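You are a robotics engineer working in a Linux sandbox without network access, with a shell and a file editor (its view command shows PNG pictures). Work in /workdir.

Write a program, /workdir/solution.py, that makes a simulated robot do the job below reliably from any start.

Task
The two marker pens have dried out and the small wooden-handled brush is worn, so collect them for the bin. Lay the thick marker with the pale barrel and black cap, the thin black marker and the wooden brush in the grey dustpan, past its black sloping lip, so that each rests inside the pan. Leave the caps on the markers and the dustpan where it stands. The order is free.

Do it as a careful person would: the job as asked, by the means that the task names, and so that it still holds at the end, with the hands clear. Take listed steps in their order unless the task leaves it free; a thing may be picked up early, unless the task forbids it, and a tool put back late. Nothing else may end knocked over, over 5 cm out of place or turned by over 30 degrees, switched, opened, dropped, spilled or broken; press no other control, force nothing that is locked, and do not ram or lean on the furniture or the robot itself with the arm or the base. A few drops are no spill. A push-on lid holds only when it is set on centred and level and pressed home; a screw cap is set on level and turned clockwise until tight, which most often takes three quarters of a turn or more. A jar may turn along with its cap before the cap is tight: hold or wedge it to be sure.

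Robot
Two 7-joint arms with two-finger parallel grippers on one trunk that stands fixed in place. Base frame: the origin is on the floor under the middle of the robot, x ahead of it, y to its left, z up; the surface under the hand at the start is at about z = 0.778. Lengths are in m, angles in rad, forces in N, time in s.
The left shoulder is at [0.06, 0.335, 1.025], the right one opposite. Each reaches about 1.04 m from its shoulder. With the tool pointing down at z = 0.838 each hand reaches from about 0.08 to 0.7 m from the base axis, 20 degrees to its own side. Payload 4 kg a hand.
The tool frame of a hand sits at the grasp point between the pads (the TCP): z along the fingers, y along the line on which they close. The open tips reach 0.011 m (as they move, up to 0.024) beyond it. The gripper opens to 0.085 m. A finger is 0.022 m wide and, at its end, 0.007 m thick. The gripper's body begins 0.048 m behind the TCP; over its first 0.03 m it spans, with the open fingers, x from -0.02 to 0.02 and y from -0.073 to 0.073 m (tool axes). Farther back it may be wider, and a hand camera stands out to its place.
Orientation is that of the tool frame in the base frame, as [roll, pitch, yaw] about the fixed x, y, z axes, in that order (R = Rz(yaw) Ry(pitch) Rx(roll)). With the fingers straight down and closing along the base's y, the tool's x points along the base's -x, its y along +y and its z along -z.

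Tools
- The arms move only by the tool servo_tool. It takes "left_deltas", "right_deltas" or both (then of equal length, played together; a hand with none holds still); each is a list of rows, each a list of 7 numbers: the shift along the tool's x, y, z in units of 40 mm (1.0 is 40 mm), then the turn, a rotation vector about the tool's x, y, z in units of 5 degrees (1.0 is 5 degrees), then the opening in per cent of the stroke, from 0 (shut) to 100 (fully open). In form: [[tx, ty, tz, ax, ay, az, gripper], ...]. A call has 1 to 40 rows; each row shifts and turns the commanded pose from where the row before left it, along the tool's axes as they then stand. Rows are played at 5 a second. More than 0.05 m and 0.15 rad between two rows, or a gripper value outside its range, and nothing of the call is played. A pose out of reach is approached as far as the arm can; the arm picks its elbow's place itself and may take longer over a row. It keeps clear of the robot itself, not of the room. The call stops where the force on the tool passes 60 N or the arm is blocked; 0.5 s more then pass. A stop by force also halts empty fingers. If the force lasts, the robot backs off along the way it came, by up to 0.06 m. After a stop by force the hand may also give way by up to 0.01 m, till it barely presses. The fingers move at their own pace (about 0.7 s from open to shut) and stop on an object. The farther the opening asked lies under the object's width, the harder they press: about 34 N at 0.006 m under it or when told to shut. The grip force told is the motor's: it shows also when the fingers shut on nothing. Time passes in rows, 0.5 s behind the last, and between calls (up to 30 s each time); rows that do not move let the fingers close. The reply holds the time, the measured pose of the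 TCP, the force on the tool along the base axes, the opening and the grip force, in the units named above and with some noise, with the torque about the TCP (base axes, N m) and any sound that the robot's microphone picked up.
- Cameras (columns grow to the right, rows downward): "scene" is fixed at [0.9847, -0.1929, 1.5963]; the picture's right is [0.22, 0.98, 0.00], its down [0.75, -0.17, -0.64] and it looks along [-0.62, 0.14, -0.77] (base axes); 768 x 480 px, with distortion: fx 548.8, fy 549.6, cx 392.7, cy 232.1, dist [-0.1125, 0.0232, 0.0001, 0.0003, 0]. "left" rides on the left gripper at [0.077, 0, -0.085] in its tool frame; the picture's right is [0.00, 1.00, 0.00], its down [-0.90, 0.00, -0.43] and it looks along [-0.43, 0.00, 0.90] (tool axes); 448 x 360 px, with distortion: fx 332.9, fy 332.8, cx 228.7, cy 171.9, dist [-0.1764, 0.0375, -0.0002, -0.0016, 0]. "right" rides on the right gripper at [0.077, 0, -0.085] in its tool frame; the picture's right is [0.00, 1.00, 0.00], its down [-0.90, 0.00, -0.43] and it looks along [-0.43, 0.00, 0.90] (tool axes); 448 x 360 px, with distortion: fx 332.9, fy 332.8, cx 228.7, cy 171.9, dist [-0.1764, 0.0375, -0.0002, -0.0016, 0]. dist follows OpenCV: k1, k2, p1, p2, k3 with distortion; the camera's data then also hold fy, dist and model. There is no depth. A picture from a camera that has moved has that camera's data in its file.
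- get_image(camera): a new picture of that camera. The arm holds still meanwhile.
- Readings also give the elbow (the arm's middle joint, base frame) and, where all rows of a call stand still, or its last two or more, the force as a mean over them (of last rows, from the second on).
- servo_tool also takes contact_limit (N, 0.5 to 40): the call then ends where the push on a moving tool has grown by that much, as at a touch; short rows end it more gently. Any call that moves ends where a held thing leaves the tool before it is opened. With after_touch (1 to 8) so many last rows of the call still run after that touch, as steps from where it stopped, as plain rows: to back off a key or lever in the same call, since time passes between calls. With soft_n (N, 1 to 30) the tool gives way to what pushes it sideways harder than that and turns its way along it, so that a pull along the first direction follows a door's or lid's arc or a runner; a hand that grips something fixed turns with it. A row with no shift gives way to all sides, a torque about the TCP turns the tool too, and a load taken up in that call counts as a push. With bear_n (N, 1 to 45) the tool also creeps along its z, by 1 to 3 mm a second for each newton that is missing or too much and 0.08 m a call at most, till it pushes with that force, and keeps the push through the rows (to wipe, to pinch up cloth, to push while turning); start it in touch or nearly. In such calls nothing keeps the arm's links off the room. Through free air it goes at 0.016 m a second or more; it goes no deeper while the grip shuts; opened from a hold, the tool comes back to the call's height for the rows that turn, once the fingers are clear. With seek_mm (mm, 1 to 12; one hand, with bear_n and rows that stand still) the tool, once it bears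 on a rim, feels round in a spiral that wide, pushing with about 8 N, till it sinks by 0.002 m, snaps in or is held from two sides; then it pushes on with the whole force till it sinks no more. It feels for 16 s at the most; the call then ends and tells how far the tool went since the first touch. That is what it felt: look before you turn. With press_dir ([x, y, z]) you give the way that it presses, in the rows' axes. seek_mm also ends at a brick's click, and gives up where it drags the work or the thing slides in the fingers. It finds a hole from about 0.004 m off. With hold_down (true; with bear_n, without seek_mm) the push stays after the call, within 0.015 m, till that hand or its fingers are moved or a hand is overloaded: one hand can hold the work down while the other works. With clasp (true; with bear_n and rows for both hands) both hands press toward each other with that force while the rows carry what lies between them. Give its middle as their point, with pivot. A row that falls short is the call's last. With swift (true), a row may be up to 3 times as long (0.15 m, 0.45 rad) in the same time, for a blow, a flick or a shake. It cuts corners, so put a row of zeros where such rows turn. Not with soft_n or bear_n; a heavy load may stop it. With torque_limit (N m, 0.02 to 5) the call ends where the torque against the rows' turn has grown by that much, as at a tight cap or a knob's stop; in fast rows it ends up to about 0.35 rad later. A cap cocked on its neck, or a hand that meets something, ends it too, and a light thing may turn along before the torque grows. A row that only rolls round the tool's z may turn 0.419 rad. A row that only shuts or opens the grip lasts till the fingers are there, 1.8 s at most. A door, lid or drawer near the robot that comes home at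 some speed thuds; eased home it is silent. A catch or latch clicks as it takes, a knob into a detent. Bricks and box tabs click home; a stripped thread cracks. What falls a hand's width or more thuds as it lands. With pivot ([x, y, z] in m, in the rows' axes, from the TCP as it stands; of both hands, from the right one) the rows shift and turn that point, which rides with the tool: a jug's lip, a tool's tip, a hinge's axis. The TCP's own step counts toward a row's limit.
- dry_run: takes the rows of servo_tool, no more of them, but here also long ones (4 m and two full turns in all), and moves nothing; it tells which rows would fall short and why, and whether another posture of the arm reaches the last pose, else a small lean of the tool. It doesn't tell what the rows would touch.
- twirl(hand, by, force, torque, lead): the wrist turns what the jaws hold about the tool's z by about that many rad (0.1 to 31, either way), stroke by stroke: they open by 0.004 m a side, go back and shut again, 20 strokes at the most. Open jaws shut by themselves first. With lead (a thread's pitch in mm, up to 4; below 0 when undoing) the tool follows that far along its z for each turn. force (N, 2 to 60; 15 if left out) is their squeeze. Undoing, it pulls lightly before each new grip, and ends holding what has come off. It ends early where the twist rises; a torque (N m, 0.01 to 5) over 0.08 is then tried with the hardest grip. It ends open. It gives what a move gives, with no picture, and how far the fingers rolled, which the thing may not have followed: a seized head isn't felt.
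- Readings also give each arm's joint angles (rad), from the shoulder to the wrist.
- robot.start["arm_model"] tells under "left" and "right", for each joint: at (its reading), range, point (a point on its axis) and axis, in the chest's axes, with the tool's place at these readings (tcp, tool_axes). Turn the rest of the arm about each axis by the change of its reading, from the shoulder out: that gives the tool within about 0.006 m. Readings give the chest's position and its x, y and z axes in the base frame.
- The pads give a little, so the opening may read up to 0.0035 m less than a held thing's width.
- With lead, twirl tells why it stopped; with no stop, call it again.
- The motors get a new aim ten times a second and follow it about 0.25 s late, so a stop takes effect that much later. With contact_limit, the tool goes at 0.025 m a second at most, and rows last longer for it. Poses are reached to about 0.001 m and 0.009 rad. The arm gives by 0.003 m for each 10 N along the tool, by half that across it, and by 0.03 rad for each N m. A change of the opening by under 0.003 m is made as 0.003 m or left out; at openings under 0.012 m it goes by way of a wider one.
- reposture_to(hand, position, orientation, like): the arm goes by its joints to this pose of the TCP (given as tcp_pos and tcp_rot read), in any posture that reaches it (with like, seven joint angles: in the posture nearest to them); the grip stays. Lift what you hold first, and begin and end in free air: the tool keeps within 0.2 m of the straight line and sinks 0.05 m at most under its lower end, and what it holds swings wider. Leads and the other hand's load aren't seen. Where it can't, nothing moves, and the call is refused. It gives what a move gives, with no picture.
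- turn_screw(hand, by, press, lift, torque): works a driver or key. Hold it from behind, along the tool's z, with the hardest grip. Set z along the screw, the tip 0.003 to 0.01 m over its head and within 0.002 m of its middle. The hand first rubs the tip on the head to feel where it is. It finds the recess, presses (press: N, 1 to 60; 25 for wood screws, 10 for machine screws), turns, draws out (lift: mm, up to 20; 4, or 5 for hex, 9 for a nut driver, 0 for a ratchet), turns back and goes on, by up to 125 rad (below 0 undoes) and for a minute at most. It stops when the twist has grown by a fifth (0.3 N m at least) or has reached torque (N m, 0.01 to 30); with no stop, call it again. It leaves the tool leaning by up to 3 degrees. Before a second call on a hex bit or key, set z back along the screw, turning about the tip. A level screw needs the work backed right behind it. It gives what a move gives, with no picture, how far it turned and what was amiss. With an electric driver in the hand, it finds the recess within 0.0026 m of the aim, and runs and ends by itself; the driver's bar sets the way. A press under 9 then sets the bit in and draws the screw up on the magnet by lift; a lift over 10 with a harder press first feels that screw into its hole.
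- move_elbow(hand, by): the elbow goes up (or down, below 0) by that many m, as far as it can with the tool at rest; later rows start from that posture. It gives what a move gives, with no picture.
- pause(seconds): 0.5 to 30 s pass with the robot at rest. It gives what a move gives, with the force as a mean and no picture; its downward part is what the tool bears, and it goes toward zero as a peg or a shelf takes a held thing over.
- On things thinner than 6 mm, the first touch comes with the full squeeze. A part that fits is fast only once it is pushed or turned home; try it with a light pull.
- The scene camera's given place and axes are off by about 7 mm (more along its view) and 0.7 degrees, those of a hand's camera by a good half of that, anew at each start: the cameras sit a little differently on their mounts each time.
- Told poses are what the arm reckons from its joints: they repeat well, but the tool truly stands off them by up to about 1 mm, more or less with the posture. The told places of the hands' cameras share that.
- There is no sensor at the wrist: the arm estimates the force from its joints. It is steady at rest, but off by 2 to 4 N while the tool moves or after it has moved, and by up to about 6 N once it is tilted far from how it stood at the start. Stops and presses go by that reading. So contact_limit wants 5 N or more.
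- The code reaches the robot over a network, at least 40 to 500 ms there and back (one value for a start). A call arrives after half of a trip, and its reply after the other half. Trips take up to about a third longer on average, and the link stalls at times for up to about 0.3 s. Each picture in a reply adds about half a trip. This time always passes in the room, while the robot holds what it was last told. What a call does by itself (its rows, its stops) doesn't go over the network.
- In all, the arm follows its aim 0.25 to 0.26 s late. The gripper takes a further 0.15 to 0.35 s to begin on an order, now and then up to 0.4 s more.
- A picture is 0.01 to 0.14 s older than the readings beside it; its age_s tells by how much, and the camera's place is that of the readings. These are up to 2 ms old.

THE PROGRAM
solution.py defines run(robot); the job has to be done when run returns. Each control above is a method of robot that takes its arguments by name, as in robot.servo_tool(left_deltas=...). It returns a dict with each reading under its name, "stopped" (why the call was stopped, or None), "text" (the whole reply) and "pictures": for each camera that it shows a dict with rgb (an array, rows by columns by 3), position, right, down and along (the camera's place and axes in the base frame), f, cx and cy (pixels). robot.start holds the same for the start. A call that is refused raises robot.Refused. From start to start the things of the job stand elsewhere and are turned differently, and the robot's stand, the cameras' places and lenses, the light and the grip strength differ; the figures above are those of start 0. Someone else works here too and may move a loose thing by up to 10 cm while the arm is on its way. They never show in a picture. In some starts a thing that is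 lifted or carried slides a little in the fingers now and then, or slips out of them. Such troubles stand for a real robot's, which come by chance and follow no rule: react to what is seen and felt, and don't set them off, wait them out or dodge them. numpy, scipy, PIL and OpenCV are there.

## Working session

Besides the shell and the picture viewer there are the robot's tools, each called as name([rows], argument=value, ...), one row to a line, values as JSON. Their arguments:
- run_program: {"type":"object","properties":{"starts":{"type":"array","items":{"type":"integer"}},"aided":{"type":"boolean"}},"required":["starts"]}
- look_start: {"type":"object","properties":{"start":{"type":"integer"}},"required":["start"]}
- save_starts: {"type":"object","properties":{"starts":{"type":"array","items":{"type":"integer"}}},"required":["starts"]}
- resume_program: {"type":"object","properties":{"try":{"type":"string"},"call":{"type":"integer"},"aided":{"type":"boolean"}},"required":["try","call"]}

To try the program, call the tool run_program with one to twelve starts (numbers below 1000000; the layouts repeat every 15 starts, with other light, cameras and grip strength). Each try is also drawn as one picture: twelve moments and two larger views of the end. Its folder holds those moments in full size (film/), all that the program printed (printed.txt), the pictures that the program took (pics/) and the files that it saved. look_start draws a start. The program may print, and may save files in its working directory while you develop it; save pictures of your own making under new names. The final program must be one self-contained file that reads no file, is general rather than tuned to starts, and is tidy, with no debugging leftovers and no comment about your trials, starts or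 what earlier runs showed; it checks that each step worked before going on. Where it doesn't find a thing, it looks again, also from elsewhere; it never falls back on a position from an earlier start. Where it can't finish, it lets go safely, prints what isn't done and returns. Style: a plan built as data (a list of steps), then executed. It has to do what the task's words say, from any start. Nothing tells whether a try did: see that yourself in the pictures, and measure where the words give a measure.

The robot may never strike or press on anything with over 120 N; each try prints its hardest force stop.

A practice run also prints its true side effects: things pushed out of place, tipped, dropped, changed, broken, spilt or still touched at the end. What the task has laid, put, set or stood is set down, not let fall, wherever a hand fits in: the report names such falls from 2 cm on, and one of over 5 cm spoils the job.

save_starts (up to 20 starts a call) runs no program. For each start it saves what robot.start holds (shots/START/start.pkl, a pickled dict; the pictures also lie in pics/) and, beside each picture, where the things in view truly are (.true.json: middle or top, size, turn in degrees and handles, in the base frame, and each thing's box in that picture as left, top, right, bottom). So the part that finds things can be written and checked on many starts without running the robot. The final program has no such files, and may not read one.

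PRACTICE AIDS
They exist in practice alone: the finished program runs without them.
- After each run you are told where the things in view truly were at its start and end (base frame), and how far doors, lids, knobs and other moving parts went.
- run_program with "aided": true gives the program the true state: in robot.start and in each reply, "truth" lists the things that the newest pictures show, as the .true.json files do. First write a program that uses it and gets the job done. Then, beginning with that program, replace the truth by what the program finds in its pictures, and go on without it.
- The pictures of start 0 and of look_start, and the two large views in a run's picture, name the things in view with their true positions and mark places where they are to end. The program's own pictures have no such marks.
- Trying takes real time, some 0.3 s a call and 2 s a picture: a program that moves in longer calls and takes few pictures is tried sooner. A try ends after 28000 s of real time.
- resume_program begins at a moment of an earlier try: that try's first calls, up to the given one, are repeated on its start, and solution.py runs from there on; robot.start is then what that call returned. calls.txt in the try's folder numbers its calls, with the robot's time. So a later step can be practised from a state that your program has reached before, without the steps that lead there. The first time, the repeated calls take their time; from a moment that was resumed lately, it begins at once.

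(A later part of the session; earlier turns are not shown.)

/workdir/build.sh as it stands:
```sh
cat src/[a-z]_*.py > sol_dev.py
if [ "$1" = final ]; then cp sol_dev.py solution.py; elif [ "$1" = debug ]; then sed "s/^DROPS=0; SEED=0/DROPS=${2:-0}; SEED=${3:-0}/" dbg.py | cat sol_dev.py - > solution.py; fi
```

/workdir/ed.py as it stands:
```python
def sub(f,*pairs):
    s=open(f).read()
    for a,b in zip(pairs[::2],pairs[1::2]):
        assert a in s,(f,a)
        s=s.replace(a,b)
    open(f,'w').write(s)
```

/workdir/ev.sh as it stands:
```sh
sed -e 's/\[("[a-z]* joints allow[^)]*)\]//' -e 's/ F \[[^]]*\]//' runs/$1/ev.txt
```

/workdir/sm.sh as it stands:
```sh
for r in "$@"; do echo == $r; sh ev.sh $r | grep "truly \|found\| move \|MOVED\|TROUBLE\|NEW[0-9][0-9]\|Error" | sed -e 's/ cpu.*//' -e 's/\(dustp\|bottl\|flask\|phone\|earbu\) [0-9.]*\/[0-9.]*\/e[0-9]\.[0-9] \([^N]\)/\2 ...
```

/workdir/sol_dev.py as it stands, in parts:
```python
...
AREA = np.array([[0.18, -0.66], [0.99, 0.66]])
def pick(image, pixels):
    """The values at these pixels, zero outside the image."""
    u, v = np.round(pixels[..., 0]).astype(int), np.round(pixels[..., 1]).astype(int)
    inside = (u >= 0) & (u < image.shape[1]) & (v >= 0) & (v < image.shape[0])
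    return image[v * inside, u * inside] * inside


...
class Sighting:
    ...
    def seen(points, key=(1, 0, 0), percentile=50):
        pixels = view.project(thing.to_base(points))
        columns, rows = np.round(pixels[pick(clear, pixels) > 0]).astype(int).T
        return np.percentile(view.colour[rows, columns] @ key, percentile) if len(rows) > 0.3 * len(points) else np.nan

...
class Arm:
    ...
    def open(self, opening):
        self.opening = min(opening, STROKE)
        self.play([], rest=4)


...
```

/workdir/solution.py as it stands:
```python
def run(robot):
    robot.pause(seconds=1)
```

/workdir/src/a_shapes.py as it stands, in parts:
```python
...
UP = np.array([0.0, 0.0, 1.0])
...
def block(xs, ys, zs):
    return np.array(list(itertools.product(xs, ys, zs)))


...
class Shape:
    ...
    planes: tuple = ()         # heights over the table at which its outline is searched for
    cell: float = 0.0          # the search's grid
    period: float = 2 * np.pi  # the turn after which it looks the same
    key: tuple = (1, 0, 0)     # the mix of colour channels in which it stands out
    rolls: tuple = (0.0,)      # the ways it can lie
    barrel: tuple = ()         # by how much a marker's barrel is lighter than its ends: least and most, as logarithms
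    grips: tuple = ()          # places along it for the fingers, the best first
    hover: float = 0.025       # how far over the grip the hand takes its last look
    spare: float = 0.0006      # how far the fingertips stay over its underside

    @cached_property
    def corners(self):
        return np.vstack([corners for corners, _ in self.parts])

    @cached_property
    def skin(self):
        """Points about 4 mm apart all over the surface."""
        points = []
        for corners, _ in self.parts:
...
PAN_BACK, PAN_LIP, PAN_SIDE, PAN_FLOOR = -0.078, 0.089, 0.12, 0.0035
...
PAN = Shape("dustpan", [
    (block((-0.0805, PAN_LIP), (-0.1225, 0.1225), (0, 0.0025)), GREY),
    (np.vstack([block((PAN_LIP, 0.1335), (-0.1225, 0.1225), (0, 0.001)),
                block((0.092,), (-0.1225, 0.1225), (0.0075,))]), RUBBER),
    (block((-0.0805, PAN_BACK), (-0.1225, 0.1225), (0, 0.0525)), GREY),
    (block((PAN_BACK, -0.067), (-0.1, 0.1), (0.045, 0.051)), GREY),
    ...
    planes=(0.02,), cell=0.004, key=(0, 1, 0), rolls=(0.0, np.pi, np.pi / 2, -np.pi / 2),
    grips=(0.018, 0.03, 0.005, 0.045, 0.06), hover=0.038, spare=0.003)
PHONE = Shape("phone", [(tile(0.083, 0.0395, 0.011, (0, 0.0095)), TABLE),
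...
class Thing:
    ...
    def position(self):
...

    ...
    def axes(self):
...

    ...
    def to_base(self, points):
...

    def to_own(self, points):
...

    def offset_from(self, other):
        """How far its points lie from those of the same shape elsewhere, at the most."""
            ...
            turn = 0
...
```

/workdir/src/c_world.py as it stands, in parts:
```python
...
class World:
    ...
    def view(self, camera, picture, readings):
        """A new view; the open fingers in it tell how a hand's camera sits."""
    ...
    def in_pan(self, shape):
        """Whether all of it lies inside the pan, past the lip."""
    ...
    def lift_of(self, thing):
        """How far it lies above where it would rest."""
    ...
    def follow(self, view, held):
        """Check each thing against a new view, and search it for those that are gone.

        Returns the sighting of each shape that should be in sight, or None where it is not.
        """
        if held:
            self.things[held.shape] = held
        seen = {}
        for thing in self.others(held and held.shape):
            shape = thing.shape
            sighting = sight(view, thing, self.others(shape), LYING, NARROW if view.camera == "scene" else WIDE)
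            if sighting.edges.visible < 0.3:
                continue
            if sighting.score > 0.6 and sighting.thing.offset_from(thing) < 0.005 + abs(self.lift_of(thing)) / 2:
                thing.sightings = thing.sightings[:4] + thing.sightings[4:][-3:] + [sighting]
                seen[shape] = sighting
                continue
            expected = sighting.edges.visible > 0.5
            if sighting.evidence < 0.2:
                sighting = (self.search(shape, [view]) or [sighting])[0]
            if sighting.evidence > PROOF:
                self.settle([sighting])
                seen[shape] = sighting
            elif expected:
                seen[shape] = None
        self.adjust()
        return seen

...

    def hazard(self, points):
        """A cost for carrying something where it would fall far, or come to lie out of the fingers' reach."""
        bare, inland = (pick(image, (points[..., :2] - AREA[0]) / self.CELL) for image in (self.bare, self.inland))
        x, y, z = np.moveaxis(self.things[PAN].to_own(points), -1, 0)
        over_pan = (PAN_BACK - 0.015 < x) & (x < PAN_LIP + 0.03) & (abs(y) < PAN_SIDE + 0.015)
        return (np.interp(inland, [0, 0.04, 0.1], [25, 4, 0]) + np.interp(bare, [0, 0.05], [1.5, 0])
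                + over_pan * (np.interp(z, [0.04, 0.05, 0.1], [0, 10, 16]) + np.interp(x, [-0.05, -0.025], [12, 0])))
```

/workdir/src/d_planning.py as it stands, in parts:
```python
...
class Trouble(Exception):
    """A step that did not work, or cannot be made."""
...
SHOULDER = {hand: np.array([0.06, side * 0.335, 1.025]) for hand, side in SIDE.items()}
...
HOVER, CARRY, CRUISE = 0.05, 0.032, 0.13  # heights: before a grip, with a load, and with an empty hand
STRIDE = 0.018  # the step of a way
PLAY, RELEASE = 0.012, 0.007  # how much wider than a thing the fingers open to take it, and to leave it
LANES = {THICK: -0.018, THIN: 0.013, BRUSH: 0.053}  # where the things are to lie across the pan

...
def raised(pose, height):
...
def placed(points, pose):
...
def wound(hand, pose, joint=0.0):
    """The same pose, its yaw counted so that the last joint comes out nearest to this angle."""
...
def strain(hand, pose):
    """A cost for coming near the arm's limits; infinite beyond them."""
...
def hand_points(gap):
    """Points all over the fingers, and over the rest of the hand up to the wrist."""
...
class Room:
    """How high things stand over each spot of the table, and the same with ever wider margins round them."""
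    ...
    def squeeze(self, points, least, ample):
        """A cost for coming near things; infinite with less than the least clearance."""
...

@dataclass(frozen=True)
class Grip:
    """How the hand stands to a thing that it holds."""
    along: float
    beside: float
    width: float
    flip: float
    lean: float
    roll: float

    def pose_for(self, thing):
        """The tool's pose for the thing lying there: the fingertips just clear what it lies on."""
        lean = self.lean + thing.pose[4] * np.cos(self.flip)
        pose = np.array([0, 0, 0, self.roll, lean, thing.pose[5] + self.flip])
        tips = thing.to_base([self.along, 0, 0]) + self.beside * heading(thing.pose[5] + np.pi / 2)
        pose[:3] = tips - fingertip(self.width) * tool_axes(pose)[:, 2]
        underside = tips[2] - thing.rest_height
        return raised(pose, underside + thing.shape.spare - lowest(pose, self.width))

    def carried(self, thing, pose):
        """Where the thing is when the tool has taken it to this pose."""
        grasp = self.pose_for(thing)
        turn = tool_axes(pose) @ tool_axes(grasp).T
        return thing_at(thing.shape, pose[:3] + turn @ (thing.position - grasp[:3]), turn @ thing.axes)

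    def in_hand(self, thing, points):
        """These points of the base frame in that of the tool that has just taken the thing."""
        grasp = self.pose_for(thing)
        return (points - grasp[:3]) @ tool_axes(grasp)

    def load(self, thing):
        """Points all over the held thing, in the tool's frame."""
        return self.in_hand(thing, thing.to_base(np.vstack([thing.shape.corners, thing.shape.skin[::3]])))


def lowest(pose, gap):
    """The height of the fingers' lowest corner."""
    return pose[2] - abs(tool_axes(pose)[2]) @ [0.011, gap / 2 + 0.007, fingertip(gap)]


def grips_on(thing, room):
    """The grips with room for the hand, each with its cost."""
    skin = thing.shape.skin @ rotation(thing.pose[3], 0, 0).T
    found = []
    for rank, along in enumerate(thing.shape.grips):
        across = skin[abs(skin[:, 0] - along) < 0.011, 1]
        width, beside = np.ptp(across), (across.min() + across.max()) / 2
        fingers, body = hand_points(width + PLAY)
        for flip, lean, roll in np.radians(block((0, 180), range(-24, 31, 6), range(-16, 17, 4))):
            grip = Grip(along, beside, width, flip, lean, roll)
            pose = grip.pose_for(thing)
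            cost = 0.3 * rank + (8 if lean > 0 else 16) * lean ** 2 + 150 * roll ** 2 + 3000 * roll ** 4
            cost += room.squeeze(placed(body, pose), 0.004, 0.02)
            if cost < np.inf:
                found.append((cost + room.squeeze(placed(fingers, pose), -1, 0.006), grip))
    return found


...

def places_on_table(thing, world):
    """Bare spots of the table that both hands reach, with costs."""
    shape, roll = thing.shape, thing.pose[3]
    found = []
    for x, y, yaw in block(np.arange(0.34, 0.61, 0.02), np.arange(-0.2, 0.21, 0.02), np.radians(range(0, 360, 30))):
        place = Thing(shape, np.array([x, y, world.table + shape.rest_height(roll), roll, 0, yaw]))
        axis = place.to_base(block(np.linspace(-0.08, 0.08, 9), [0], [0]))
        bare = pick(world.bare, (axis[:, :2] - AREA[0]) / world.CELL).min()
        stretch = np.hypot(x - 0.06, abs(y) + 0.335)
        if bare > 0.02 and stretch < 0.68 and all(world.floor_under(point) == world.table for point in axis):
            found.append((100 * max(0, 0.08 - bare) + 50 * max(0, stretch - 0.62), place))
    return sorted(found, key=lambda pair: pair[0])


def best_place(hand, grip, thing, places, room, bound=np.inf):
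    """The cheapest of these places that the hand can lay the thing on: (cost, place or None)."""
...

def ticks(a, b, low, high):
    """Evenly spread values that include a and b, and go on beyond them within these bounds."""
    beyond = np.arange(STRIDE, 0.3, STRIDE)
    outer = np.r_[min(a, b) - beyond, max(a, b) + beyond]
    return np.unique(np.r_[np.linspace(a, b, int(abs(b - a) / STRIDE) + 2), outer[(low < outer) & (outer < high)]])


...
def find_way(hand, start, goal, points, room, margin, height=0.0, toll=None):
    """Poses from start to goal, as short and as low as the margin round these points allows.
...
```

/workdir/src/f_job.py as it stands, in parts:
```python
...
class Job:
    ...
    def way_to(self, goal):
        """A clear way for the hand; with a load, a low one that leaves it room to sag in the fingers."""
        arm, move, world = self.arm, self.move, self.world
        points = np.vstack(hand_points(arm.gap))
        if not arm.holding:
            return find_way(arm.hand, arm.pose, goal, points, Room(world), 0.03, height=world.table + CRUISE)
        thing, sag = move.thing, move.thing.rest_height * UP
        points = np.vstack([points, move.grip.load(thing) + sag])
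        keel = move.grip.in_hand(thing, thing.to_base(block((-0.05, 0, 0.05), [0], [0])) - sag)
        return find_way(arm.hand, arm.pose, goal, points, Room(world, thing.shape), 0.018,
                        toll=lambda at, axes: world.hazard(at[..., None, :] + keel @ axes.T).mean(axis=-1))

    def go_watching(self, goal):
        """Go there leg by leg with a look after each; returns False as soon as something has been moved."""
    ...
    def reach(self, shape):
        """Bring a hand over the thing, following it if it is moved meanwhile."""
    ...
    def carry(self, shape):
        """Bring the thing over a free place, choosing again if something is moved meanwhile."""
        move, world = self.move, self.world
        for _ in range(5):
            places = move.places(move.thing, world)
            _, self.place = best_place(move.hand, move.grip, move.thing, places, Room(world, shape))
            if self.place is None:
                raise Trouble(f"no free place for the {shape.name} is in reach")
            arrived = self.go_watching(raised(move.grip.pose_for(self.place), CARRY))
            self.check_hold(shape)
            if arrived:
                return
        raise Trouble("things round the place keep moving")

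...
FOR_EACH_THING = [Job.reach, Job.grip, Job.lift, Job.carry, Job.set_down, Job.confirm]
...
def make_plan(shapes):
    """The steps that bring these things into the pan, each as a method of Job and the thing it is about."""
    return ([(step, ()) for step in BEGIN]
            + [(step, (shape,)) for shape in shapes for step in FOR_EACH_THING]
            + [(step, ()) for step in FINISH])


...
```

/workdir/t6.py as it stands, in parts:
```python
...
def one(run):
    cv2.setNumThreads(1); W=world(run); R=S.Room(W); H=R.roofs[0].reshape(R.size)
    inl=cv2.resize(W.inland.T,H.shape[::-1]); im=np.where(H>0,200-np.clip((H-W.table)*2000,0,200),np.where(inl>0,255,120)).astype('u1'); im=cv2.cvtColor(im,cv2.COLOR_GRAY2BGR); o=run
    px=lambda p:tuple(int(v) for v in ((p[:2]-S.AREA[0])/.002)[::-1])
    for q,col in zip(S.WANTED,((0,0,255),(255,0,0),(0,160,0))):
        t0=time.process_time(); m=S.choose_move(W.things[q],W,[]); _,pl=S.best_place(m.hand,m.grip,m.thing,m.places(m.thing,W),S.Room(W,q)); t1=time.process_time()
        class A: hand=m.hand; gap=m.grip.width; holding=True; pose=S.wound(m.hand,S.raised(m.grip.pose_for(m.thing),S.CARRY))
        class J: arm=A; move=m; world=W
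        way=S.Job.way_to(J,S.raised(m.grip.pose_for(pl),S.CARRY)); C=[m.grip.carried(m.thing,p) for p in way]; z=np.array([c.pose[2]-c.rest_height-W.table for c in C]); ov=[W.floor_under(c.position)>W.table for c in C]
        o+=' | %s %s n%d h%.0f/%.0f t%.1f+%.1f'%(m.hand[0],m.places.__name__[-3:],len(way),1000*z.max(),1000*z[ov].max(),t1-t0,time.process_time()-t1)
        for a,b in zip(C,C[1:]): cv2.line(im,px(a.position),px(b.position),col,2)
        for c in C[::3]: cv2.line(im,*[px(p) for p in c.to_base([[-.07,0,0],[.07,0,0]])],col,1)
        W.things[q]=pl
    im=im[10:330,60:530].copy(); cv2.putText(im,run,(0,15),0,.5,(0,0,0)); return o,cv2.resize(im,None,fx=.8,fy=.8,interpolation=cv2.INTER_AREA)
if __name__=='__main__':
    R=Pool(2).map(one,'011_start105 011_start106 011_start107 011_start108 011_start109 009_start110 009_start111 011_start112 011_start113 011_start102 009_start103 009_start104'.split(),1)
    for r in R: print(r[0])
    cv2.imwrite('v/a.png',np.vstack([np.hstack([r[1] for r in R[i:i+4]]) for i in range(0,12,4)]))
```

```bash
cd /workdir && python - <<'EOF'
from ed import sub
sub('src/a_shapes.py','''    spare: float = 0.0006      # how far the fingertips stay over its underside
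''','''    spare: float = 0.0006      # how far the fingertips stay over its underside
    sag: float = 0.0           # the room it needs below, beyond the usual margin, in case it slides in the fingers
''','hover=0.038, spare=0.003)','hover=0.038, spare=0.003, sag=0.008)')
sub('src/c_world.py','''            if sighting.score > 0.6 and sighting.thing.offset_from(thing) < 0.005 + abs(self.lift_of(thing)) / 2:
                thing.sightings = thing.sightings[:4] + thing.sightings[4:][-3:] + [sighting]
                seen[shape] = sighting
''','''            offset = sighting.thing.offset_from(thing) - abs(self.lift_of(thing)) / 2
            vague = shape.barrel and view.camera == "scene"  # from afar, a marker's ends merge with dark things
            if sighting.score > 0.6 and offset < (0.02 if vague else 0.005):
                if offset < 0.005:
                    thing.sightings = thing.sightings[:4] + thing.sightings[4:][-3:] + [sighting]
                seen[shape] = sighting
''','''    def hazard(self, points):
        """A cost for carrying something where it would fall far, or come to lie out of the fingers' reach."""
        bare, inland = (pick(image, (points[..., :2] - AREA[0]) / self.CELL) for image in (self.bare, self.inland))
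        x, y, z = np.moveaxis(self.things[PAN].to_own(points), -1, 0)
        over_pan = (PAN_BACK - 0.015 < x) & (x < PAN_LIP + 0.03) & (abs(y) < PAN_SIDE + 0.015)
        return (np.interp(inland, [0, 0.04, 0.1], [25, 4, 0]) + np.interp(bare, [0, 0.05], [1.5, 0])
                + over_pan * (np.interp(z, [0.04, 0.05, 0.1], [0, 10, 16]) + np.interp(x, [-0.05, -0.025], [12, 0])))
''','''    def hazard_over_pan(self, points):
        """A cost for carrying something where it would fall far into the pan, or against its back wall."""
        x, y, z = np.moveaxis(self.things[PAN].to_own(points), -1, 0)
        over_pan = (PAN_BACK - 0.015 < x) & (x < PAN_LIP + 0.03) & (abs(y) < PAN_SIDE + 0.015)
        return over_pan * (np.interp(z, [0.04, 0.048, 0.053, 0.1], [0, 1, 14, 18])
                           + np.interp(x, [-0.05, -0.025], [12, 0]))

    def hazard(self, points):
        """The same, with a cost for where it would fall off the table or among other things."""
        bare, inland = (pick(image, (points[..., :2] - AREA[0]) / self.CELL) for image in (self.bare, self.inland))
        return (np.interp(inland, [0, 0.04, 0.1], [25, 4, 0]) + np.interp(bare, [0, 0.05], [1.5, 0])
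                + self.hazard_over_pan(points))
''')
s=open('src/d_planning.py').read()
a=s.index('@dataclass\nclass Move'); b=s.index('def ticks')
s=s[:a]+s[b:]+'''

@dataclass
class Move:
    """Which hand takes a thing and how, and whether into the pan or to where the other hand can take it."""
    hand: str
    grip: Grip
    thing: Thing
    places: callable

    @property
    def keel(self):
        """Points along the held thing's underside, in the tool's frame."""
        axis = self.thing.to_base(block((-0.05, 0, 0.05), [0], [0]))
        return self.grip.in_hand(self.thing, axis - self.thing.rest_height * UP)

    def over(self, thing):
        """The tool's pose for carrying it just above where it lies, or is to lie."""
        return wound(self.hand, raised(self.grip.pose_for(thing), CARRY))

    def way(self, start, goal, world, room):
        """A low way for the hand with its load."""
        keel = self.keel
        points = np.vstack([*hand_points(self.grip.width), self.grip.load(self.thing) + self.thing.shape.sag * UP])
        return find_way(self.hand, start, goal, points, room, 0.018,
                        toll=lambda at, axes: world.hazard(at[..., None, :] + keel @ axes.T).mean(axis=-1))


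def choose_move(thing, world, missed):
    """The best way to take a thing and lay it down; grips like those that have missed it come last.

    It changes hands by way of the table if it would else have to pass high over the pan's walls.
    """
    room = Room(world, thing.shape)
    grips = [(cost + 6 * sum(abs(grip.along - other.along) < 0.02 for other in missed), grip)
             for cost, grip in grips_on(thing, room, may_touch=not world.in_pan(thing.shape))]
    nearer = "left" if thing.position[1] > 0 else "right"
    routes = [("left", places_in_pan, 0), ("right", places_in_pan, 1.5),
              (nearer, places_on_table, 25 if stretch_to(thing.position) > SHARED_REACH else 1000)]
    least, best = np.inf, None
    for hand, places, detour in routes:
        options = [(cost + detour + strain(hand, raised(grip.pose_for(thing), HOVER)), grip) for cost, grip in grips]
        options = sorted((pair for pair in options if pair[0] < least), key=lambda pair: pair[0])[:12]
        listed = options and places(thing, world)
        bound, move, goal = least, None, None
        for cost, grip in options:
            more, place = best_place(hand, grip, thing, listed, room, bound - cost)
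            if place:
                bound, move, goal = cost + more, Move(hand, grip, thing, places), place
        if move:
            way = move.way(move.over(thing), move.over(goal), world, room)
            bound += sum(world.hazard_over_pan(placed(move.keel, pose)).mean() for pose in way)
            if bound < least:
                least, best = bound, move
    if best is None:
        raise Trouble(f"no clear way to take the {thing.shape.name}")
    return best
'''
open('src/d_planning.py','w').write(s)
sub('src/d_planning.py','''def grips_on(thing, room):
    """The grips with room for the hand, each with its cost."""''','''def grips_on(thing, room, may_touch):
    """The grips with room for the hand, each with its cost; also those that brush a neighbour, if they may."""''',
'room.squeeze(placed(fingers, pose), -1, 0.006)','room.squeeze(placed(fingers, pose), -1 if may_touch else 0, 0.006)',
'''def places_on_table(thing, world):''','''def stretch_to(position):
    """How far a spot of the table lies from under the farther shoulder."""
    return max(np.linalg.norm((position - shoulder)[:2]) for shoulder in SHOULDER.values())


def places_on_table(thing, world):''','''        stretch = np.hypot(x - 0.06, abs(y) + 0.335)
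        if bare > 0.02 and stretch < 0.68 and''','''        stretch = stretch_to(place.position)
        if bare > 0.02 and stretch < SHARED_REACH and''','''STRIDE = 0.018  # the step of a way
''','''STRIDE = 0.018  # the step of a way
SHARED_REACH = 0.68  # either hand can take what lies this near to both shoulders
''')
sub('src/f_job.py','''        """A clear way for the hand; with a load, a low one that leaves it room to sag in the fingers."""
        arm, move, world = self.arm, self.move, self.world
        points = np.vstack(hand_points(arm.gap))
        if not arm.holding:
            return find_way(arm.hand, arm.pose, goal, points, Room(world), 0.03, height=world.table + CRUISE)
        thing, sag = move.thing, move.thing.rest_height * UP
        points = np.vstack([points, move.grip.load(thing) + sag])
        keel = move.grip.in_hand(thing, thing.to_base(block((-0.05, 0, 0.05), [0], [0])) - sag)
        return find_way(arm.hand, arm.pose, goal, points, Room(world, thing.shape), 0.018,
                        toll=lambda at, axes: world.hazard(at[..., None, :] + keel @ axes.T).mean(axis=-1))
''','''        """A clear way for the hand, and for its load if it has one."""
        arm, world = self.arm, self.world
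        if arm.holding:
            return self.move.way(arm.pose, goal, world, Room(world, self.move.thing.shape))
        points = np.vstack(hand_points(arm.gap))
        return find_way(arm.hand, arm.pose, goal, points, Room(world), 0.03, height=world.table + CRUISE)
''','self.go_watching(raised(move.grip.pose_for(self.place), CARRY))','self.go_watching(move.over(self.place))',
'''    """The steps that bring these things into the pan, each as a method of Job and the thing it is about."""
''','''    """The steps that bring these things into the pan, each as a method of Job and the thing it is about.

    A thing's steps come twice: the second round is for the other hand, where the first has only passed it on.
    """
''','for step in FOR_EACH_THING]','for step in 2 * FOR_EACH_THING]')
sub('t6.py','''    for q,col in zip(S.WANTED,((0,0,255),(255,0,0),(0,160,0))):
''','''    for q,col in [a for a in zip(S.WANTED,((0,0,255),(255,0,0),(0,160,0))) for _ in 'ab']:
        if W.in_pan(q): continue
''','z[ov].max()','z[ov].max(initial=0)',"009_start104'.split(),1)","009_start104 016_start120 017_start129 017_start130 017_start131'.replace('011_start105 ','011_start105 ').split(),1)",'range(0,12,4)','range(0,16,4)')
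EOF
sh build.sh; python t6.py 2>&1 | tail -16 | cut -c1-200
```

```text
011_start105 | r pan n27 h46/44 t3.6+0.1 | l pan n29 h41/40 t1.4+0.3 | r pan n23 h46/45 t1.2+0.1
011_start106 | l pan n20 h42/42 t1.0+0.3 | l pan n24 h39/38 t0.6+0.2 | l pan n31 h39/39 t0.9+0.3
011_start107 | l pan n20 h43/42 t1.0+0.2 | l pan n28 h41/41 t0.8+0.3 | l pan n13 h39/39 t0.7+0.1
011_start108 | l pan n21 h38/38 t0.9+0.3 | l pan n29 h59/35 t0.9+0.4 | l pan n12 h35/35 t0.7+0.1
011_start109 | r pan n39 h42/42 t2.0+0.4 | l ble n17 h44/0 t2.0+0.2 | r pan n28 h40/39 t2.0+0.2 | r pan n36 h43/43 t3.4+0.2
009_start110 | l pan n25 h46/46 t0.9+0.1 | l pan n24 h56/43 t0.8+0.3 | l pan n23 h43/43 t0.9+0.3
009_start111 | l pan n21 h39/39 t1.1+0.3 | l pan n26 h43/36 t0.6+0.2 | l pan n20 h35/35 t0.9+0.2
011_start112 | r pan n36 h63/41 t1.5+0.2 | l pan n41 h64/38 t0.7+0.2 | r pan n37 h114/41 t3.2+0.1
011_start113 | l pan n30 h53/48 t0.9+0.1 | l pan n31 h53/47 t0.7+0.2 | l pan n18 h55/50 t0.8+0.1
011_start102 | r pan n42 h51/41 t2.2+0.3 | r pan n46 h40/39 t1.7+0.5 | r pan n35 h66/44 t3.2+0.2
009_start103 | l pan n22 h36/36 t1.2+0.3 | l pan n28 h35/35 t0.9+0.4 | l pan n17 h35/35 t0.7+0.1
009_start104 | r pan n37 h49/37 t1.9+0.3 | l ble n14 h40/0 t2.0+0.2 | r pan n33 h64/37 t2.4+0.2 | r pan n34 h98/38 t2.6+0.1
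016_start120 | r pan n27 h46/44 t3.7+0.1 | l pan n28 h44/44 t1.3+0.2 | r pan n23 h47/40 t1.4+0.1
017_start129 | l pan n20 h39/39 t1.0+0.3 | l pan n26 h44/41 t0.9+0.4 | l pan n13 h35/35 t0.7+0.1
017_start130 | l pan n23 h42/42 t0.9+0.1 | l pan n25 h44/41 t0.9+0.4 | l pan n16 h44/35 t0.8+0.1
017_start131 | l pan n20 h35/35 t1.2+0.3 | l pan n59 h41/36 t1.4+0.9 | l pan n13 h35/35 t0.7+0.1
```

View /workdir/v/a.png

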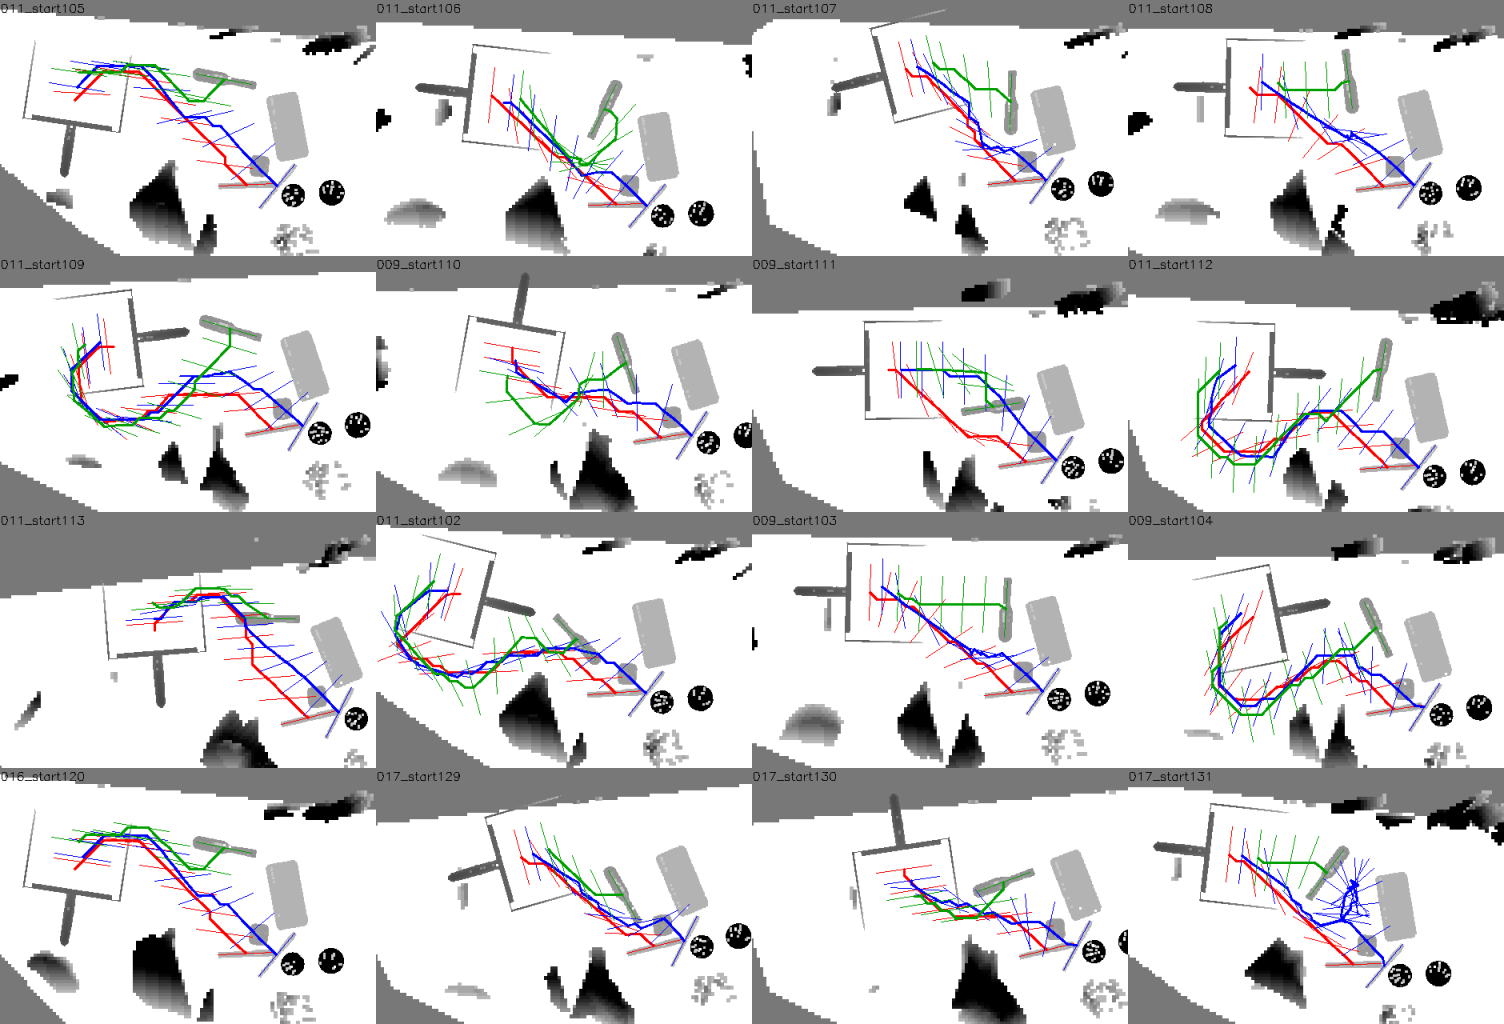

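```bash
cd /workdir && sh build.sh debug 0 && python -c "import solution"
```

```text
(no output)
```

run_program(starts=[139,149,142,147,143,146], aided=true)

```text
start 139: the program ran to its end; ended at 198 s after 92 calls; force stops 0; side effects: none; picture: runs/022_start139/film.png
truly, at the start (base frame, m): thick marker middle [0.635, 0.136, 0.792], turned 10.0 degrees; dustpan top [0.413, -0.273, 0.789], turned -83.0 degrees; thin marker middle [0.63, 0.215, 0.79], turned -120.0 degrees; suede brush middle [0.382, 0.036, 0.798], turned -107.0 degrees; flask cap middle [0.622, 0.352, 0.989], turned -87.0 degrees; bottle cap middle [0.643, 0.259, 0.956], turned -87.0 degrees; dustpan middle [0.408, -0.236, 0.816], turned -83.0 degrees; mobile phone middle [0.475, 0.221, 0.789], turned -71.0 degrees; drinking bottle middle [0.643, 0.259, 0.87], turned -87.0 degrees; vacuum flask middle [0.622, 0.352, 0.881], turned -87.0 degrees; earbud case lid middle [0.582, 0.165, 0.802], turned to -0.0 degrees (shut 0.0, open 105.0); single boot upper from beside the row middle [0.709, -0.031, 0.838]; earbud case middle [0.582, 0.165, 0.791], turned -87.0 degrees; thin marker cap middle [0.587, 0.241, 0.791], turned -120.0 degrees; thick marker cap middle [0.626, 0.185, 0.793], turned 10.0 degrees
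truly, at the end (base frame, m): thick marker middle [0.421, -0.256, 0.795], turned -84.0 degrees; dustpan top [0.413, -0.273, 0.789], turned -83.0 degrees; thin marker middle [0.409, -0.292, 0.793], turned 97.0 degrees; suede brush middle [0.42, -0.331, 0.802], turned -173.0 degrees; dustpan middle [0.408, -0.236, 0.816], turned -83.0 degrees; thin marker cap middle [0.459, -0.286, 0.795], turned 97.0 degrees; thick marker cap middle [0.471, -0.25, 0.797], turned -84.0 degrees; top boot upper from the left pile of two middle [0.496, -0.602, 0.859]; bottom boot upper from the left pile of two middle [0.497, -0.602, 0.851]; tie cord middle [0.644, -0.484, 0.778]; flask cap middle [0.622, 0.352, 0.989], turned -87.0 degrees; single boot upper from beside the row middle [0.733, -0.05, 0.838]
truly, parts that move: earbud case lid turns from 0 (shut) to 105 (open) degrees: -0 at the start, -0 to -0 on the way, -0 at the end
Both markers and the brush lie in the dustpan.

start 149: the program ran to its end; ended at 527 s after 241 calls; force stops 0; side effects: none; picture: runs/022_start149/film.png
truly, at the start (base frame, m): thick marker middle [0.695, 0.12, 0.778], turned 8.0 degrees; dustpan top [0.466, -0.241, 0.775], turned -79.0 degrees; thin marker middle [0.693, 0.199, 0.776], turned -122.0 degrees; suede brush middle [0.489, 0.081, 0.784], turned -155.0 degrees; flask cap middle [0.688, 0.336, 0.975], turned -89.0 degrees; bottle cap middle [0.706, 0.242, 0.942], turned -89.0 degrees; dustpan middle [0.458, -0.204, 0.802], turned -79.0 degrees; mobile phone middle [0.537, 0.209, 0.775], turned -73.0 degrees; vacuum flask middle [0.688, 0.336, 0.867], turned -89.0 degrees; drinking bottle middle [0.706, 0.242, 0.856], turned -89.0 degrees; thin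 marker cap middle [0.65, 0.226, 0.777], turned -122.0 degrees; earbud case lid middle [0.643, 0.15, 0.788], turned to -0.0 degrees (shut 0.0, open 105.0); earbud case middle [0.643, 0.15, 0.777], turned -89.0 degrees; thick marker cap middle [0.688, 0.169, 0.779], turned 8.0 degrees; single boot upper from beside the row middle [0.764, -0.049, 0.824]; peanut middle [0.788, 0.225, 0.777], turned -59.0 degrees
truly, at the end (base frame, m): thick marker middle [0.477, -0.24, 0.782], turned -80.0 degrees; dustpan top [0.466, -0.241, 0.775], turned -79.0 degrees; thin marker middle [0.476, -0.271, 0.78], turned -80.0 degrees; suede brush middle [0.493, -0.3, 0.789], turned -169.0 degrees; dustpan middle [0.458, -0.204, 0.802], turned -79.0 degrees; thick marker cap middle [0.526, -0.231, 0.783], turned -80.0 degrees; thin marker cap middle [0.427, -0.281, 0.78], turned -80.0 degrees; single boot upper from beside the row middle [0.764, -0.049, 0.824]; top boot upper from the left pile of two middle [0.535, -0.614, 0.846]; tie cord middle [0.687, -0.5, 0.764]; bottom boot upper from the left pile of two middle [0.536, -0.614, 0.837]
truly, parts that move: earbud case lid turns from 0 (shut) to 105 (open) degrees: -0 at the start, -0 to -0 on the way, -0 at the end
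carry: stopped in row 5 (left hand): the held thing left the tool; the commanded pose is now the measured one
lift: the thin marker has slipped out
free_hand: stopped in row 1 (left hand): the held thing left the tool; the commanded pose is now the measured one
Both markers and the brush lie in the dustpan.

start 142: the program ran to its end; ended at 197 s after 92 calls; force stops 0; side effects: none; picture: runs/022_start142/film.png
truly, at the start (base frame, m): thick marker middle [0.729, 0.105, 0.781], turned 4.0 degrees; dustpan top [0.489, -0.255, 0.779], turned -92.0 degrees; thin marker middle [0.733, 0.184, 0.779], turned -126.0 degrees; suede brush middle [0.485, 0.093, 0.788], turned 170.0 degrees; flask cap middle [0.739, 0.321, 0.978], turned -94.0 degrees; bottle cap middle [0.75, 0.226, 0.946], turned -94.0 degrees; mobile phone middle [0.579, 0.207, 0.779], turned -78.0 degrees; dustpan middle [0.49, -0.217, 0.806], turned -92.0 degrees; vacuum flask middle [0.739, 0.321, 0.871], turned -94.0 degrees; drinking bottle middle [0.75, 0.226, 0.86], turned -94.0 degrees; earbud case lid middle [0.679, 0.139, 0.792], turned to -0.0 degrees (shut 0.0, open 105.0); thin marker cap middle [0.692, 0.214, 0.781], turned -126.0 degrees; earbud case middle [0.679, 0.139, 0.78], turned -94.0 degrees; thick marker cap middle [0.725, 0.154, 0.783], turned 4.0 degrees
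truly, at the end (base frame, m): thick marker middle [0.493, -0.237, 0.785], turned 72.0 degrees; dustpan top [0.489, -0.255, 0.779], turned -92.0 degrees; thin marker middle [0.477, -0.278, 0.783], turned -91.0 degrees; suede brush middle [0.505, -0.317, 0.792], turned 178.0 degrees; dustpan middle [0.49, -0.217, 0.806], turned -92.0 degrees; thick marker cap middle [0.446, -0.221, 0.786], turned 72.0 degrees; thin marker cap middle [0.426, -0.277, 0.785], turned -91.0 degrees; top boot upper from the left pile of two middle [0.512, -0.614, 0.849]; tie cord middle [0.672, -0.512, 0.767]; bottom boot upper from the left pile of two middle [0.513, -0.615, 0.84]; single boot upper from beside the row middle [0.785, -0.069, 0.827]; innermost boot upper from the row middle [0.858, -0.393, 0.819]; second boot upper from the row middle [0.869, -0.394, 0.83]
truly, parts that move: earbud case lid turns from 0 (shut) to 105 (open) degrees: -0 at the start, -0 to -0 on the way, -0 at the end
Both markers and the brush lie in the dustpan.

start 147: the program ran to its end; ended at 199 s after 94 calls; force stops 0; side effects: none; picture: runs/022_start147/film.png
truly, at the start (base frame, m): thick marker middle [0.654, 0.053, 0.782], turned 4.0 degrees; dustpan top [0.402, -0.342, 0.779], turned -104.0 degrees; thin marker middle [0.658, 0.131, 0.78], turned -126.0 degrees; suede brush middle [0.518, -0.039, 0.788], turned 43.0 degrees; bottle cap middle [0.675, 0.174, 0.946], turned -93.0 degrees; flask cap middle [0.664, 0.269, 0.979], turned -93.0 degrees; drinking bottle middle [0.675, 0.174, 0.86], turned -93.0 degrees; mobile phone middle [0.504, 0.154, 0.779], turned -77.0 degrees; vacuum flask middle [0.664, 0.269, 0.871], turned -93.0 degrees; earbud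 case lid middle [0.604, 0.087, 0.792], turned to -0.0 degrees (shut 0.0, open 105.0); thin marker cap middle [0.617, 0.162, 0.781], turned -126.0 degrees; earbud case middle [0.604, 0.087, 0.781], turned -93.0 degrees; thick marker cap middle [0.651, 0.102, 0.783], turned 4.0 degrees; dustpan middle [0.411, -0.305, 0.806], turned -104.0 degrees; peanut middle [0.755, 0.15, 0.781], turned -63.0 degrees; peanut middle [0.765, 0.18, 0.781], turned -23.0 degrees
truly, at the end (base frame, m): thick marker middle [0.417, -0.33, 0.785], turned 74.0 degrees; dustpan top [0.402, -0.343, 0.779], turned -105.0 degrees; thin marker middle [0.404, -0.358, 0.784], turned -104.0 degrees; suede brush middle [0.386, -0.393, 0.792], turned -15.0 degrees; dustpan middle [0.412, -0.307, 0.806], turned -105.0 degrees; thick marker cap middle [0.369, -0.317, 0.787], turned 74.0 degrees; thin marker cap middle [0.355, -0.345, 0.785], turned -104.0 degrees; top boot upper from the left pile of two middle [0.438, -0.667, 0.849]; bottom boot upper from the left pile of two middle [0.439, -0.667, 0.841]; tie cord middle [0.598, -0.565, 0.768]; single boot upper from beside the row middle [0.71, -0.121, 0.828]; innermost boot upper from the row middle [0.784, -0.445, 0.819]
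truly, parts that move: earbud case lid turns from 0 (shut) to 105 (open) degrees: -0 at the start, -0 to -0 on the way, -0 at the end
Both markers and the brush lie in the dustpan.

start 143: the program ran to its end; ended at 910 s after 269 calls; force stops 0; side effects: marker thin on the floor; marker thin/cap on the floor; picture: runs/022_start143/film.png
truly, at the start (base frame, m): thick marker middle [0.716, 0.225, 0.794], turned 14.0 degrees; dustpan top [0.479, -0.154, 0.792], turned -175.0 degrees; thin marker middle [0.706, 0.303, 0.792], turned -116.0 degrees; suede brush middle [0.466, 0.128, 0.801], turned -91.0 degrees; bottle cap middle [0.716, 0.348, 0.959], turned -84.0 degrees; flask cap middle [0.689, 0.44, 0.991], turned -84.0 degrees; dustpan middle [0.517, -0.151, 0.819], turned -175.0 degrees; mobile phone middle [0.55, 0.299, 0.792], turned -68.0 degrees; earbud case lid middle [0.661, 0.251, 0.805], turned to -0.0 degrees (shut 0.0, open 105.0); drinking bottle middle [0.716, 0.348, 0.873], turned -84.0 degrees; vacuum flask middle [0.689, 0.44, 0.884], turned -84.0 degrees; thin marker cap middle [0.661, 0.326, 0.794], turned -116.0 degrees; earbud case middle [0.661, 0.25, 0.793], turned -84.0 degrees; thick marker cap middle [0.704, 0.273, 0.796], turned 14.0 degrees; peanut middle [0.799, 0.339, 0.794], turned -53.0 degrees; peanut middle [0.792, 0.399, 0.794], turned 56.0 degrees
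truly, at the end (base frame, m): thick marker middle [0.495, -0.161, 0.798], turned 4.0 degrees; dustpan top [0.479, -0.154, 0.792], turned -175.0 degrees; suede brush middle [0.426, -0.159, 0.805], turned -85.0 degrees; dustpan middle [0.517, -0.151, 0.819], turned -175.0 degrees; thick marker cap middle [0.492, -0.112, 0.799], turned 4.0 degrees; flask cap middle [0.689, 0.44, 0.991], turned -84.0 degrees; top boot upper from the left pile of two middle [0.626, -0.521, 0.862]; bottom boot upper from the left pile of two middle [0.627, -0.521, 0.853]; single boot upper from beside the row middle [0.801, 0.064, 0.84]
truly, parts that move: earbud case lid turns from 0 (shut) to 105 (open) degrees: -0 at the start, -0 to -0 on the way, -0 at the end
carry: stopped in row 8 (left hand): the held thing left the tool; the commanded pose is now the measured one
reach: the thin marker is nowhere to be seen
reach: the thin marker is nowhere to be seen
reach: the thin marker is nowhere to be seen
reach: the thin marker is nowhere to be seen
reach: the thin marker is nowhere to be seen
reach: the thin marker is nowhere to be seen
reach: the thin marker is nowhere to be seen
reach: the thin marker is nowhere to be seen
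Not in the dustpan: thin marker.

start 146: the program ran to its end; ended at 230 s after 104 calls; force stops 0; side effects: none; picture: runs/022_start146/film.png
truly, at the start (base frame, m): thick marker middle [0.691, 0.02, 0.797], turned 1.0 degrees; dustpan top [0.419, -0.268, 0.795], turned 84.0 degrees; thin marker middle [0.699, 0.099, 0.795], turned -129.0 degrees; suede brush middle [0.463, -0.042, 0.804], turned 144.0 degrees; mobile phone middle [0.546, 0.13, 0.795], turned -80.0 degrees; bottle cap middle [0.718, 0.14, 0.962], turned -96.0 degrees; flask cap middle [0.712, 0.236, 0.994], turned -96.0 degrees; earbud case lid middle [0.643, 0.057, 0.808], turned to -0.0 degrees (shut 0.0, open 105.0); drinking bottle middle [0.718, 0.14, 0.876], turned -96.0 degrees; thin marker cap middle [0.66, 0.131, 0.797], turned -129.0 degrees; earbud case middle [0.643, 0.057, 0.796], turned -96.0 degrees; dustpan middle [0.415, -0.305, 0.822], turned 84.0 degrees; vacuum flask middle [0.712, 0.236, 0.887], turned -96.0 degrees; thick marker cap middle [0.69, 0.07, 0.799], turned 1.0 degrees; peanut middle [0.797, 0.112, 0.796], turned -66.0 degrees; peanut middle [0.804, 0.173, 0.796], turned 43.0 degrees
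truly, at the end (base frame, m): thick marker middle [0.409, -0.285, 0.801], turned -98.0 degrees; dustpan top [0.419, -0.268, 0.795], turned 84.0 degrees; thin marker middle [0.417, -0.256, 0.799], turned 84.0 degrees; suede brush middle [0.426, -0.216, 0.808], turned 173.0 degrees; dustpan middle [0.415, -0.305, 0.822], turned 84.0 degrees; thick marker cap middle [0.458, -0.291, 0.802], turned -97.0 degrees; thin marker cap middle [0.467, -0.261, 0.8], turned 84.0 degrees; flask cap middle [0.712, 0.236, 0.994], turned -96.0 degrees; bottle cap middle [0.718, 0.14, 0.962], turned -96.0 degrees; vacuum flask middle [0.712, 0.236, 0.887], turned -96.0 degrees; single boot upper from beside the row middle [0.738, -0.156, 0.843]; mobile phone middle [0.546, 0.13, 0.795], turned -80.0 degrees; drinking bottle middle [0.718, 0.14, 0.876], turned -96.0 degrees
truly, parts that move: earbud case lid turns from 0 (shut) to 105 (open) degrees: -0 at the start, -0 to -0 on the way, -0 at the end
carry: stopped in row 14 (left hand): the held thing left the tool; the commanded pose is now the measured one
Both markers and the brush lie in the dustpan.
```

```bash
cd /workdir && f(){ sh ev.sh $1 | awk "\$1>=$2 && \$1<=$3" | grep -v "look" | sed -e 's/ q \[[^]]*\]//' | cut -c1-150; }; sh ev.sh 022_start143 | grep -B14 -A4 -m1 "left the tool" | grep -v look | sed -e 's/ q \[[^]]*\]//' | cut -c1-150; sh ev.sh 022_start143 | grep " move "; echo; sh sm.sh 022_start149 022_start147 022_start146;  sh ev.sh 022_start149 | grep -B14 -A4 -m1 "has slipped" | grep -v look | sed -e 's/ q \[[^]]*\]//' | cut -c1-150
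```

```text
  83.1      servo l 2 [0.7492, 0.2765, 0.8337] g 0.0203 0.1  
  87.7      servo l 22 [0.7493, 0.2772, 0.8124] g 0.0203 0.0 stopped in row 19 (left hand): the force on the tool changed by as much as was asked; the
  88.8      servo l 2 [0.7495, 0.277, 0.813] g 0.0203 0.1  
  90.7      servo l 4 [0.7494, 0.277, 0.8129] g 0.0101 36.6  
  90.7       held [-55.   0.  21.] pitch -2 height 5
  90.7   table (np.float64(0.7862016685118701), 0.0007)
  90.7 LIFT thin marker call 44
  92.8      servo l 7 [0.7498, 0.2771, 0.8453] g 0.0101 36.7  
  92.8       held [-56.   0.  21.] pitch -1 height 38
  92.8 CARRY thin marker call 45
  97.1      servo l 16 [0.5002, 0.0151, 0.8538] g 0.0095 36.9  
  97.1       held [-56.   0.  22.] pitch -1 height 45
  99.8      servo l 16 [0.4314, -0.0833, 0.8599] g 0.0 26.9 stopped in row 8 (left hand): the held thing left the tool; the commanded pose is now the 
  99.8       held [-108.   81.   61.] pitch -10 height 2
  99.8   TROUBLE carry stopped in row 8 (left hand): the held thing left the tool; the commanded pose is now the measured one
  99.8 FREE_HAND call 48
 105.6      servo l 25 [0.4696, 0.3003, 1.1596] g 0.0 26.8  [('heard', 'thud, thud')]
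  36.4   move left places_in_pan along -0.005 w 0.0133 [0. 0. 0.] clear [6.0, 24.0]
  79.2   move left places_in_pan along -0.058 w 0.0091 [ 0.  0. -8.] clear [26.000000000000004, 12.0]
 279.8   move left places_in_pan along 0.018 w 0.0314 [180.   0.   0.] clear [30.0, 30.0]

== 022_start149
  12.2   found dustp/e1.8 bottl/e1.9 flask/e1.3 phone/e1.6 earbu/e1.4 brush/e2.8 thin /e3.2 thick/e3.4 table 0.7710 0.77
  40.0   move right places_in_pan along -0.005 w 0.0133 [180.  24.   4.] clear [6.0, 26.000000000000004]
  93.3   move left places_on_table along -0.058 w 0.0091 [ 0.  0. -8.] clear [28.0, 12.0]
 107.5   TROUBLE carry stopped in row 5 (left hand): the held thing left the tool; the commanded pose is now the measured one
 132.1   truly thin  [-382  322    6] -137 p-1
 132.1   found dustp/e1.5 bottl/e1.8 flask/e1.2 phone/e1.2 earbu/e0.9 brush/e2.6 thin /e2.1 thick/e2.5 table 0.7704 0.77
 153.8   move left places_on_table along -0.036 w 0.0091 [ 0.  0. -8.] clear [28.0, 8.0]
 165.8   TROUBLE lift the thin marker has slipped out
 166.4   TROUBLE free_hand stopped in row 1 (left hand): the held thing left the tool; the commanded pose is now the measured one
 187.4   truly thin  [-360  307    6] -133 p-0
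 187.4   found dustp/e1.2 bottl/e1.4 flask/e0.6 phone/e1.2 earbu/e0.9 brush/e2.7 thin /e2.3 thick/e2.7 table 0.7704 0.77
 210.2   move left places_on_table along -0.036 w 0.0091 [0. 0. 0.] clear [30.0, 16.0]
 262.8   move right places_in_pan along 0.0 w 0.0092 [0. 0. 0.] clear [30.0, 30.0]
 317.4   move left places_on_table along 0.018 w 0.0314 [180.   0.   0.] clear [30.0, 30.0]
 349.7   move left places_on_table along 0.018 w 0.0314 [180.   0.   0.] clear [30.0, 30.0]
 402.4   truly brush [-238  142   14] -71 p0
 402.4   found dustp/e0.9 bottl/e1.2 flask/e1.3 phone/e1.0 earbu/e0.7 brush/e1.2 thick/e2.3 thin /e2.0 table 0.7705 0.77
 430.9   move left places_on_table along 0.018 w 0.0314 [0. 0. 0.] clear [30.0, 30.0]
 483.9   move right places_in_pan along 0.018 w 0.0314 [ 0.  0. -4.] clear [30.0, 30.0]
== 022_start147
  13.1   found dustp/e2.4 bottl/e0.3 flask/e1.4 phone/e1.0 earbu/e1.0 brush/e1.1 thin /e2.2 thick/e0.6 table 0.7731 0.774
  46.7   move right places_in_pan along -0.005 w 0.0133 [ 0. -6. -4.] clear [6.0, 22.0]
  92.0   move right places_in_pan along -0.058 w 0.0091 [  0.   0. -12.] clear [30.0, 14.0]
 153.8   move right places_in_pan along 0.018 w 0.0314 [180.   0.   0.] clear [30.0, 30.0]
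== 022_start146
  13.5   found dustp/e2.3 bottl/e1.7 flask/e1.2 phone/e1.2 earbu/e0.7 brush/e1.2 thin /e2.2 thick/e0.5 table 0.7872 0.79
  35.0   move left places_in_pan along -0.005 w 0.0133 [ 0.  0. -4.] clear [6.0, 20.0]
  75.0   move left places_in_pan along -0.048 w 0.0091 [ 0.  0. -8.] clear [22.0, 4.0]
  96.3   TROUBLE carry stopped in row 14 (left hand): the held thing left the tool; the commanded pose is now the measured one
 121.7   truly thin  [ 45 -20   9] -81 p-2
 121.7   found dustp/e1.5 bottl/e1.3 flask/e0.6 phone/e1.2 earbu/e1.0 brush/e1.1 thick/e2.2 thin /e1.4 table 0.7897 0.79
 145.7   move left places_in_pan along 0.0 w 0.0092 [180.   6.   0.] clear [28.0, 30.0]
 187.6   move left places_in_pan along 0.018 w 0.0314 [0. 0. 0.] clear [30.0, 30.0]
 153.8   move left places_on_table along -0.036 w 0.0091 [ 0.  0. -8.] clear [28.0, 8.0]
 153.8 GRIP thin marker call 70
 155.7      servo l 4 [0.7345, 0.172, 0.8219] g 0.0212 0.0  
 156.8      servo l 2 [0.7351, 0.1719, 0.8184] g 0.0212 0.1  
 161.1      servo l 21 [0.7355, 0.1719, 0.7967] g 0.0212 0.0 stopped in row 19 (left hand): the force on the tool changed by as much as was asked; the
 162.1      servo l 2 [0.7355, 0.1719, 0.7979] g 0.0212 0.0  
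 163.8      servo l 4 [0.7355, 0.1719, 0.798] g 0.0096 39.0  
 163.8       held [-35.   0.  22.] pitch -1 height 6
 163.8   table (np.float64(0.7705635301208443), 0.0007)
 163.8 LIFT thin marker call 76
 165.8      servo l 7 [0.7354, 0.1717, 0.8293] g 0.0032 1.6  
 165.8       held [-30.   5.  47.] pitch -1 height 12
 165.8   TROUBLE lift the thin marker has slipped out
 165.8 FREE_HAND call 77
 166.4      servo l 23 [0.7354, 0.1706, 0.8317] g 0.0 29.5 stopped in row 1 (left hand): the held thing left the tool; the commanded pose is now the m
 166.4       held [-29.  29.  52.] pitch -0 height 6
 166.4   TROUBLE free_hand stopped in row 1 (left hand): the held thing left the tool; the commanded pose is now the measured one
```

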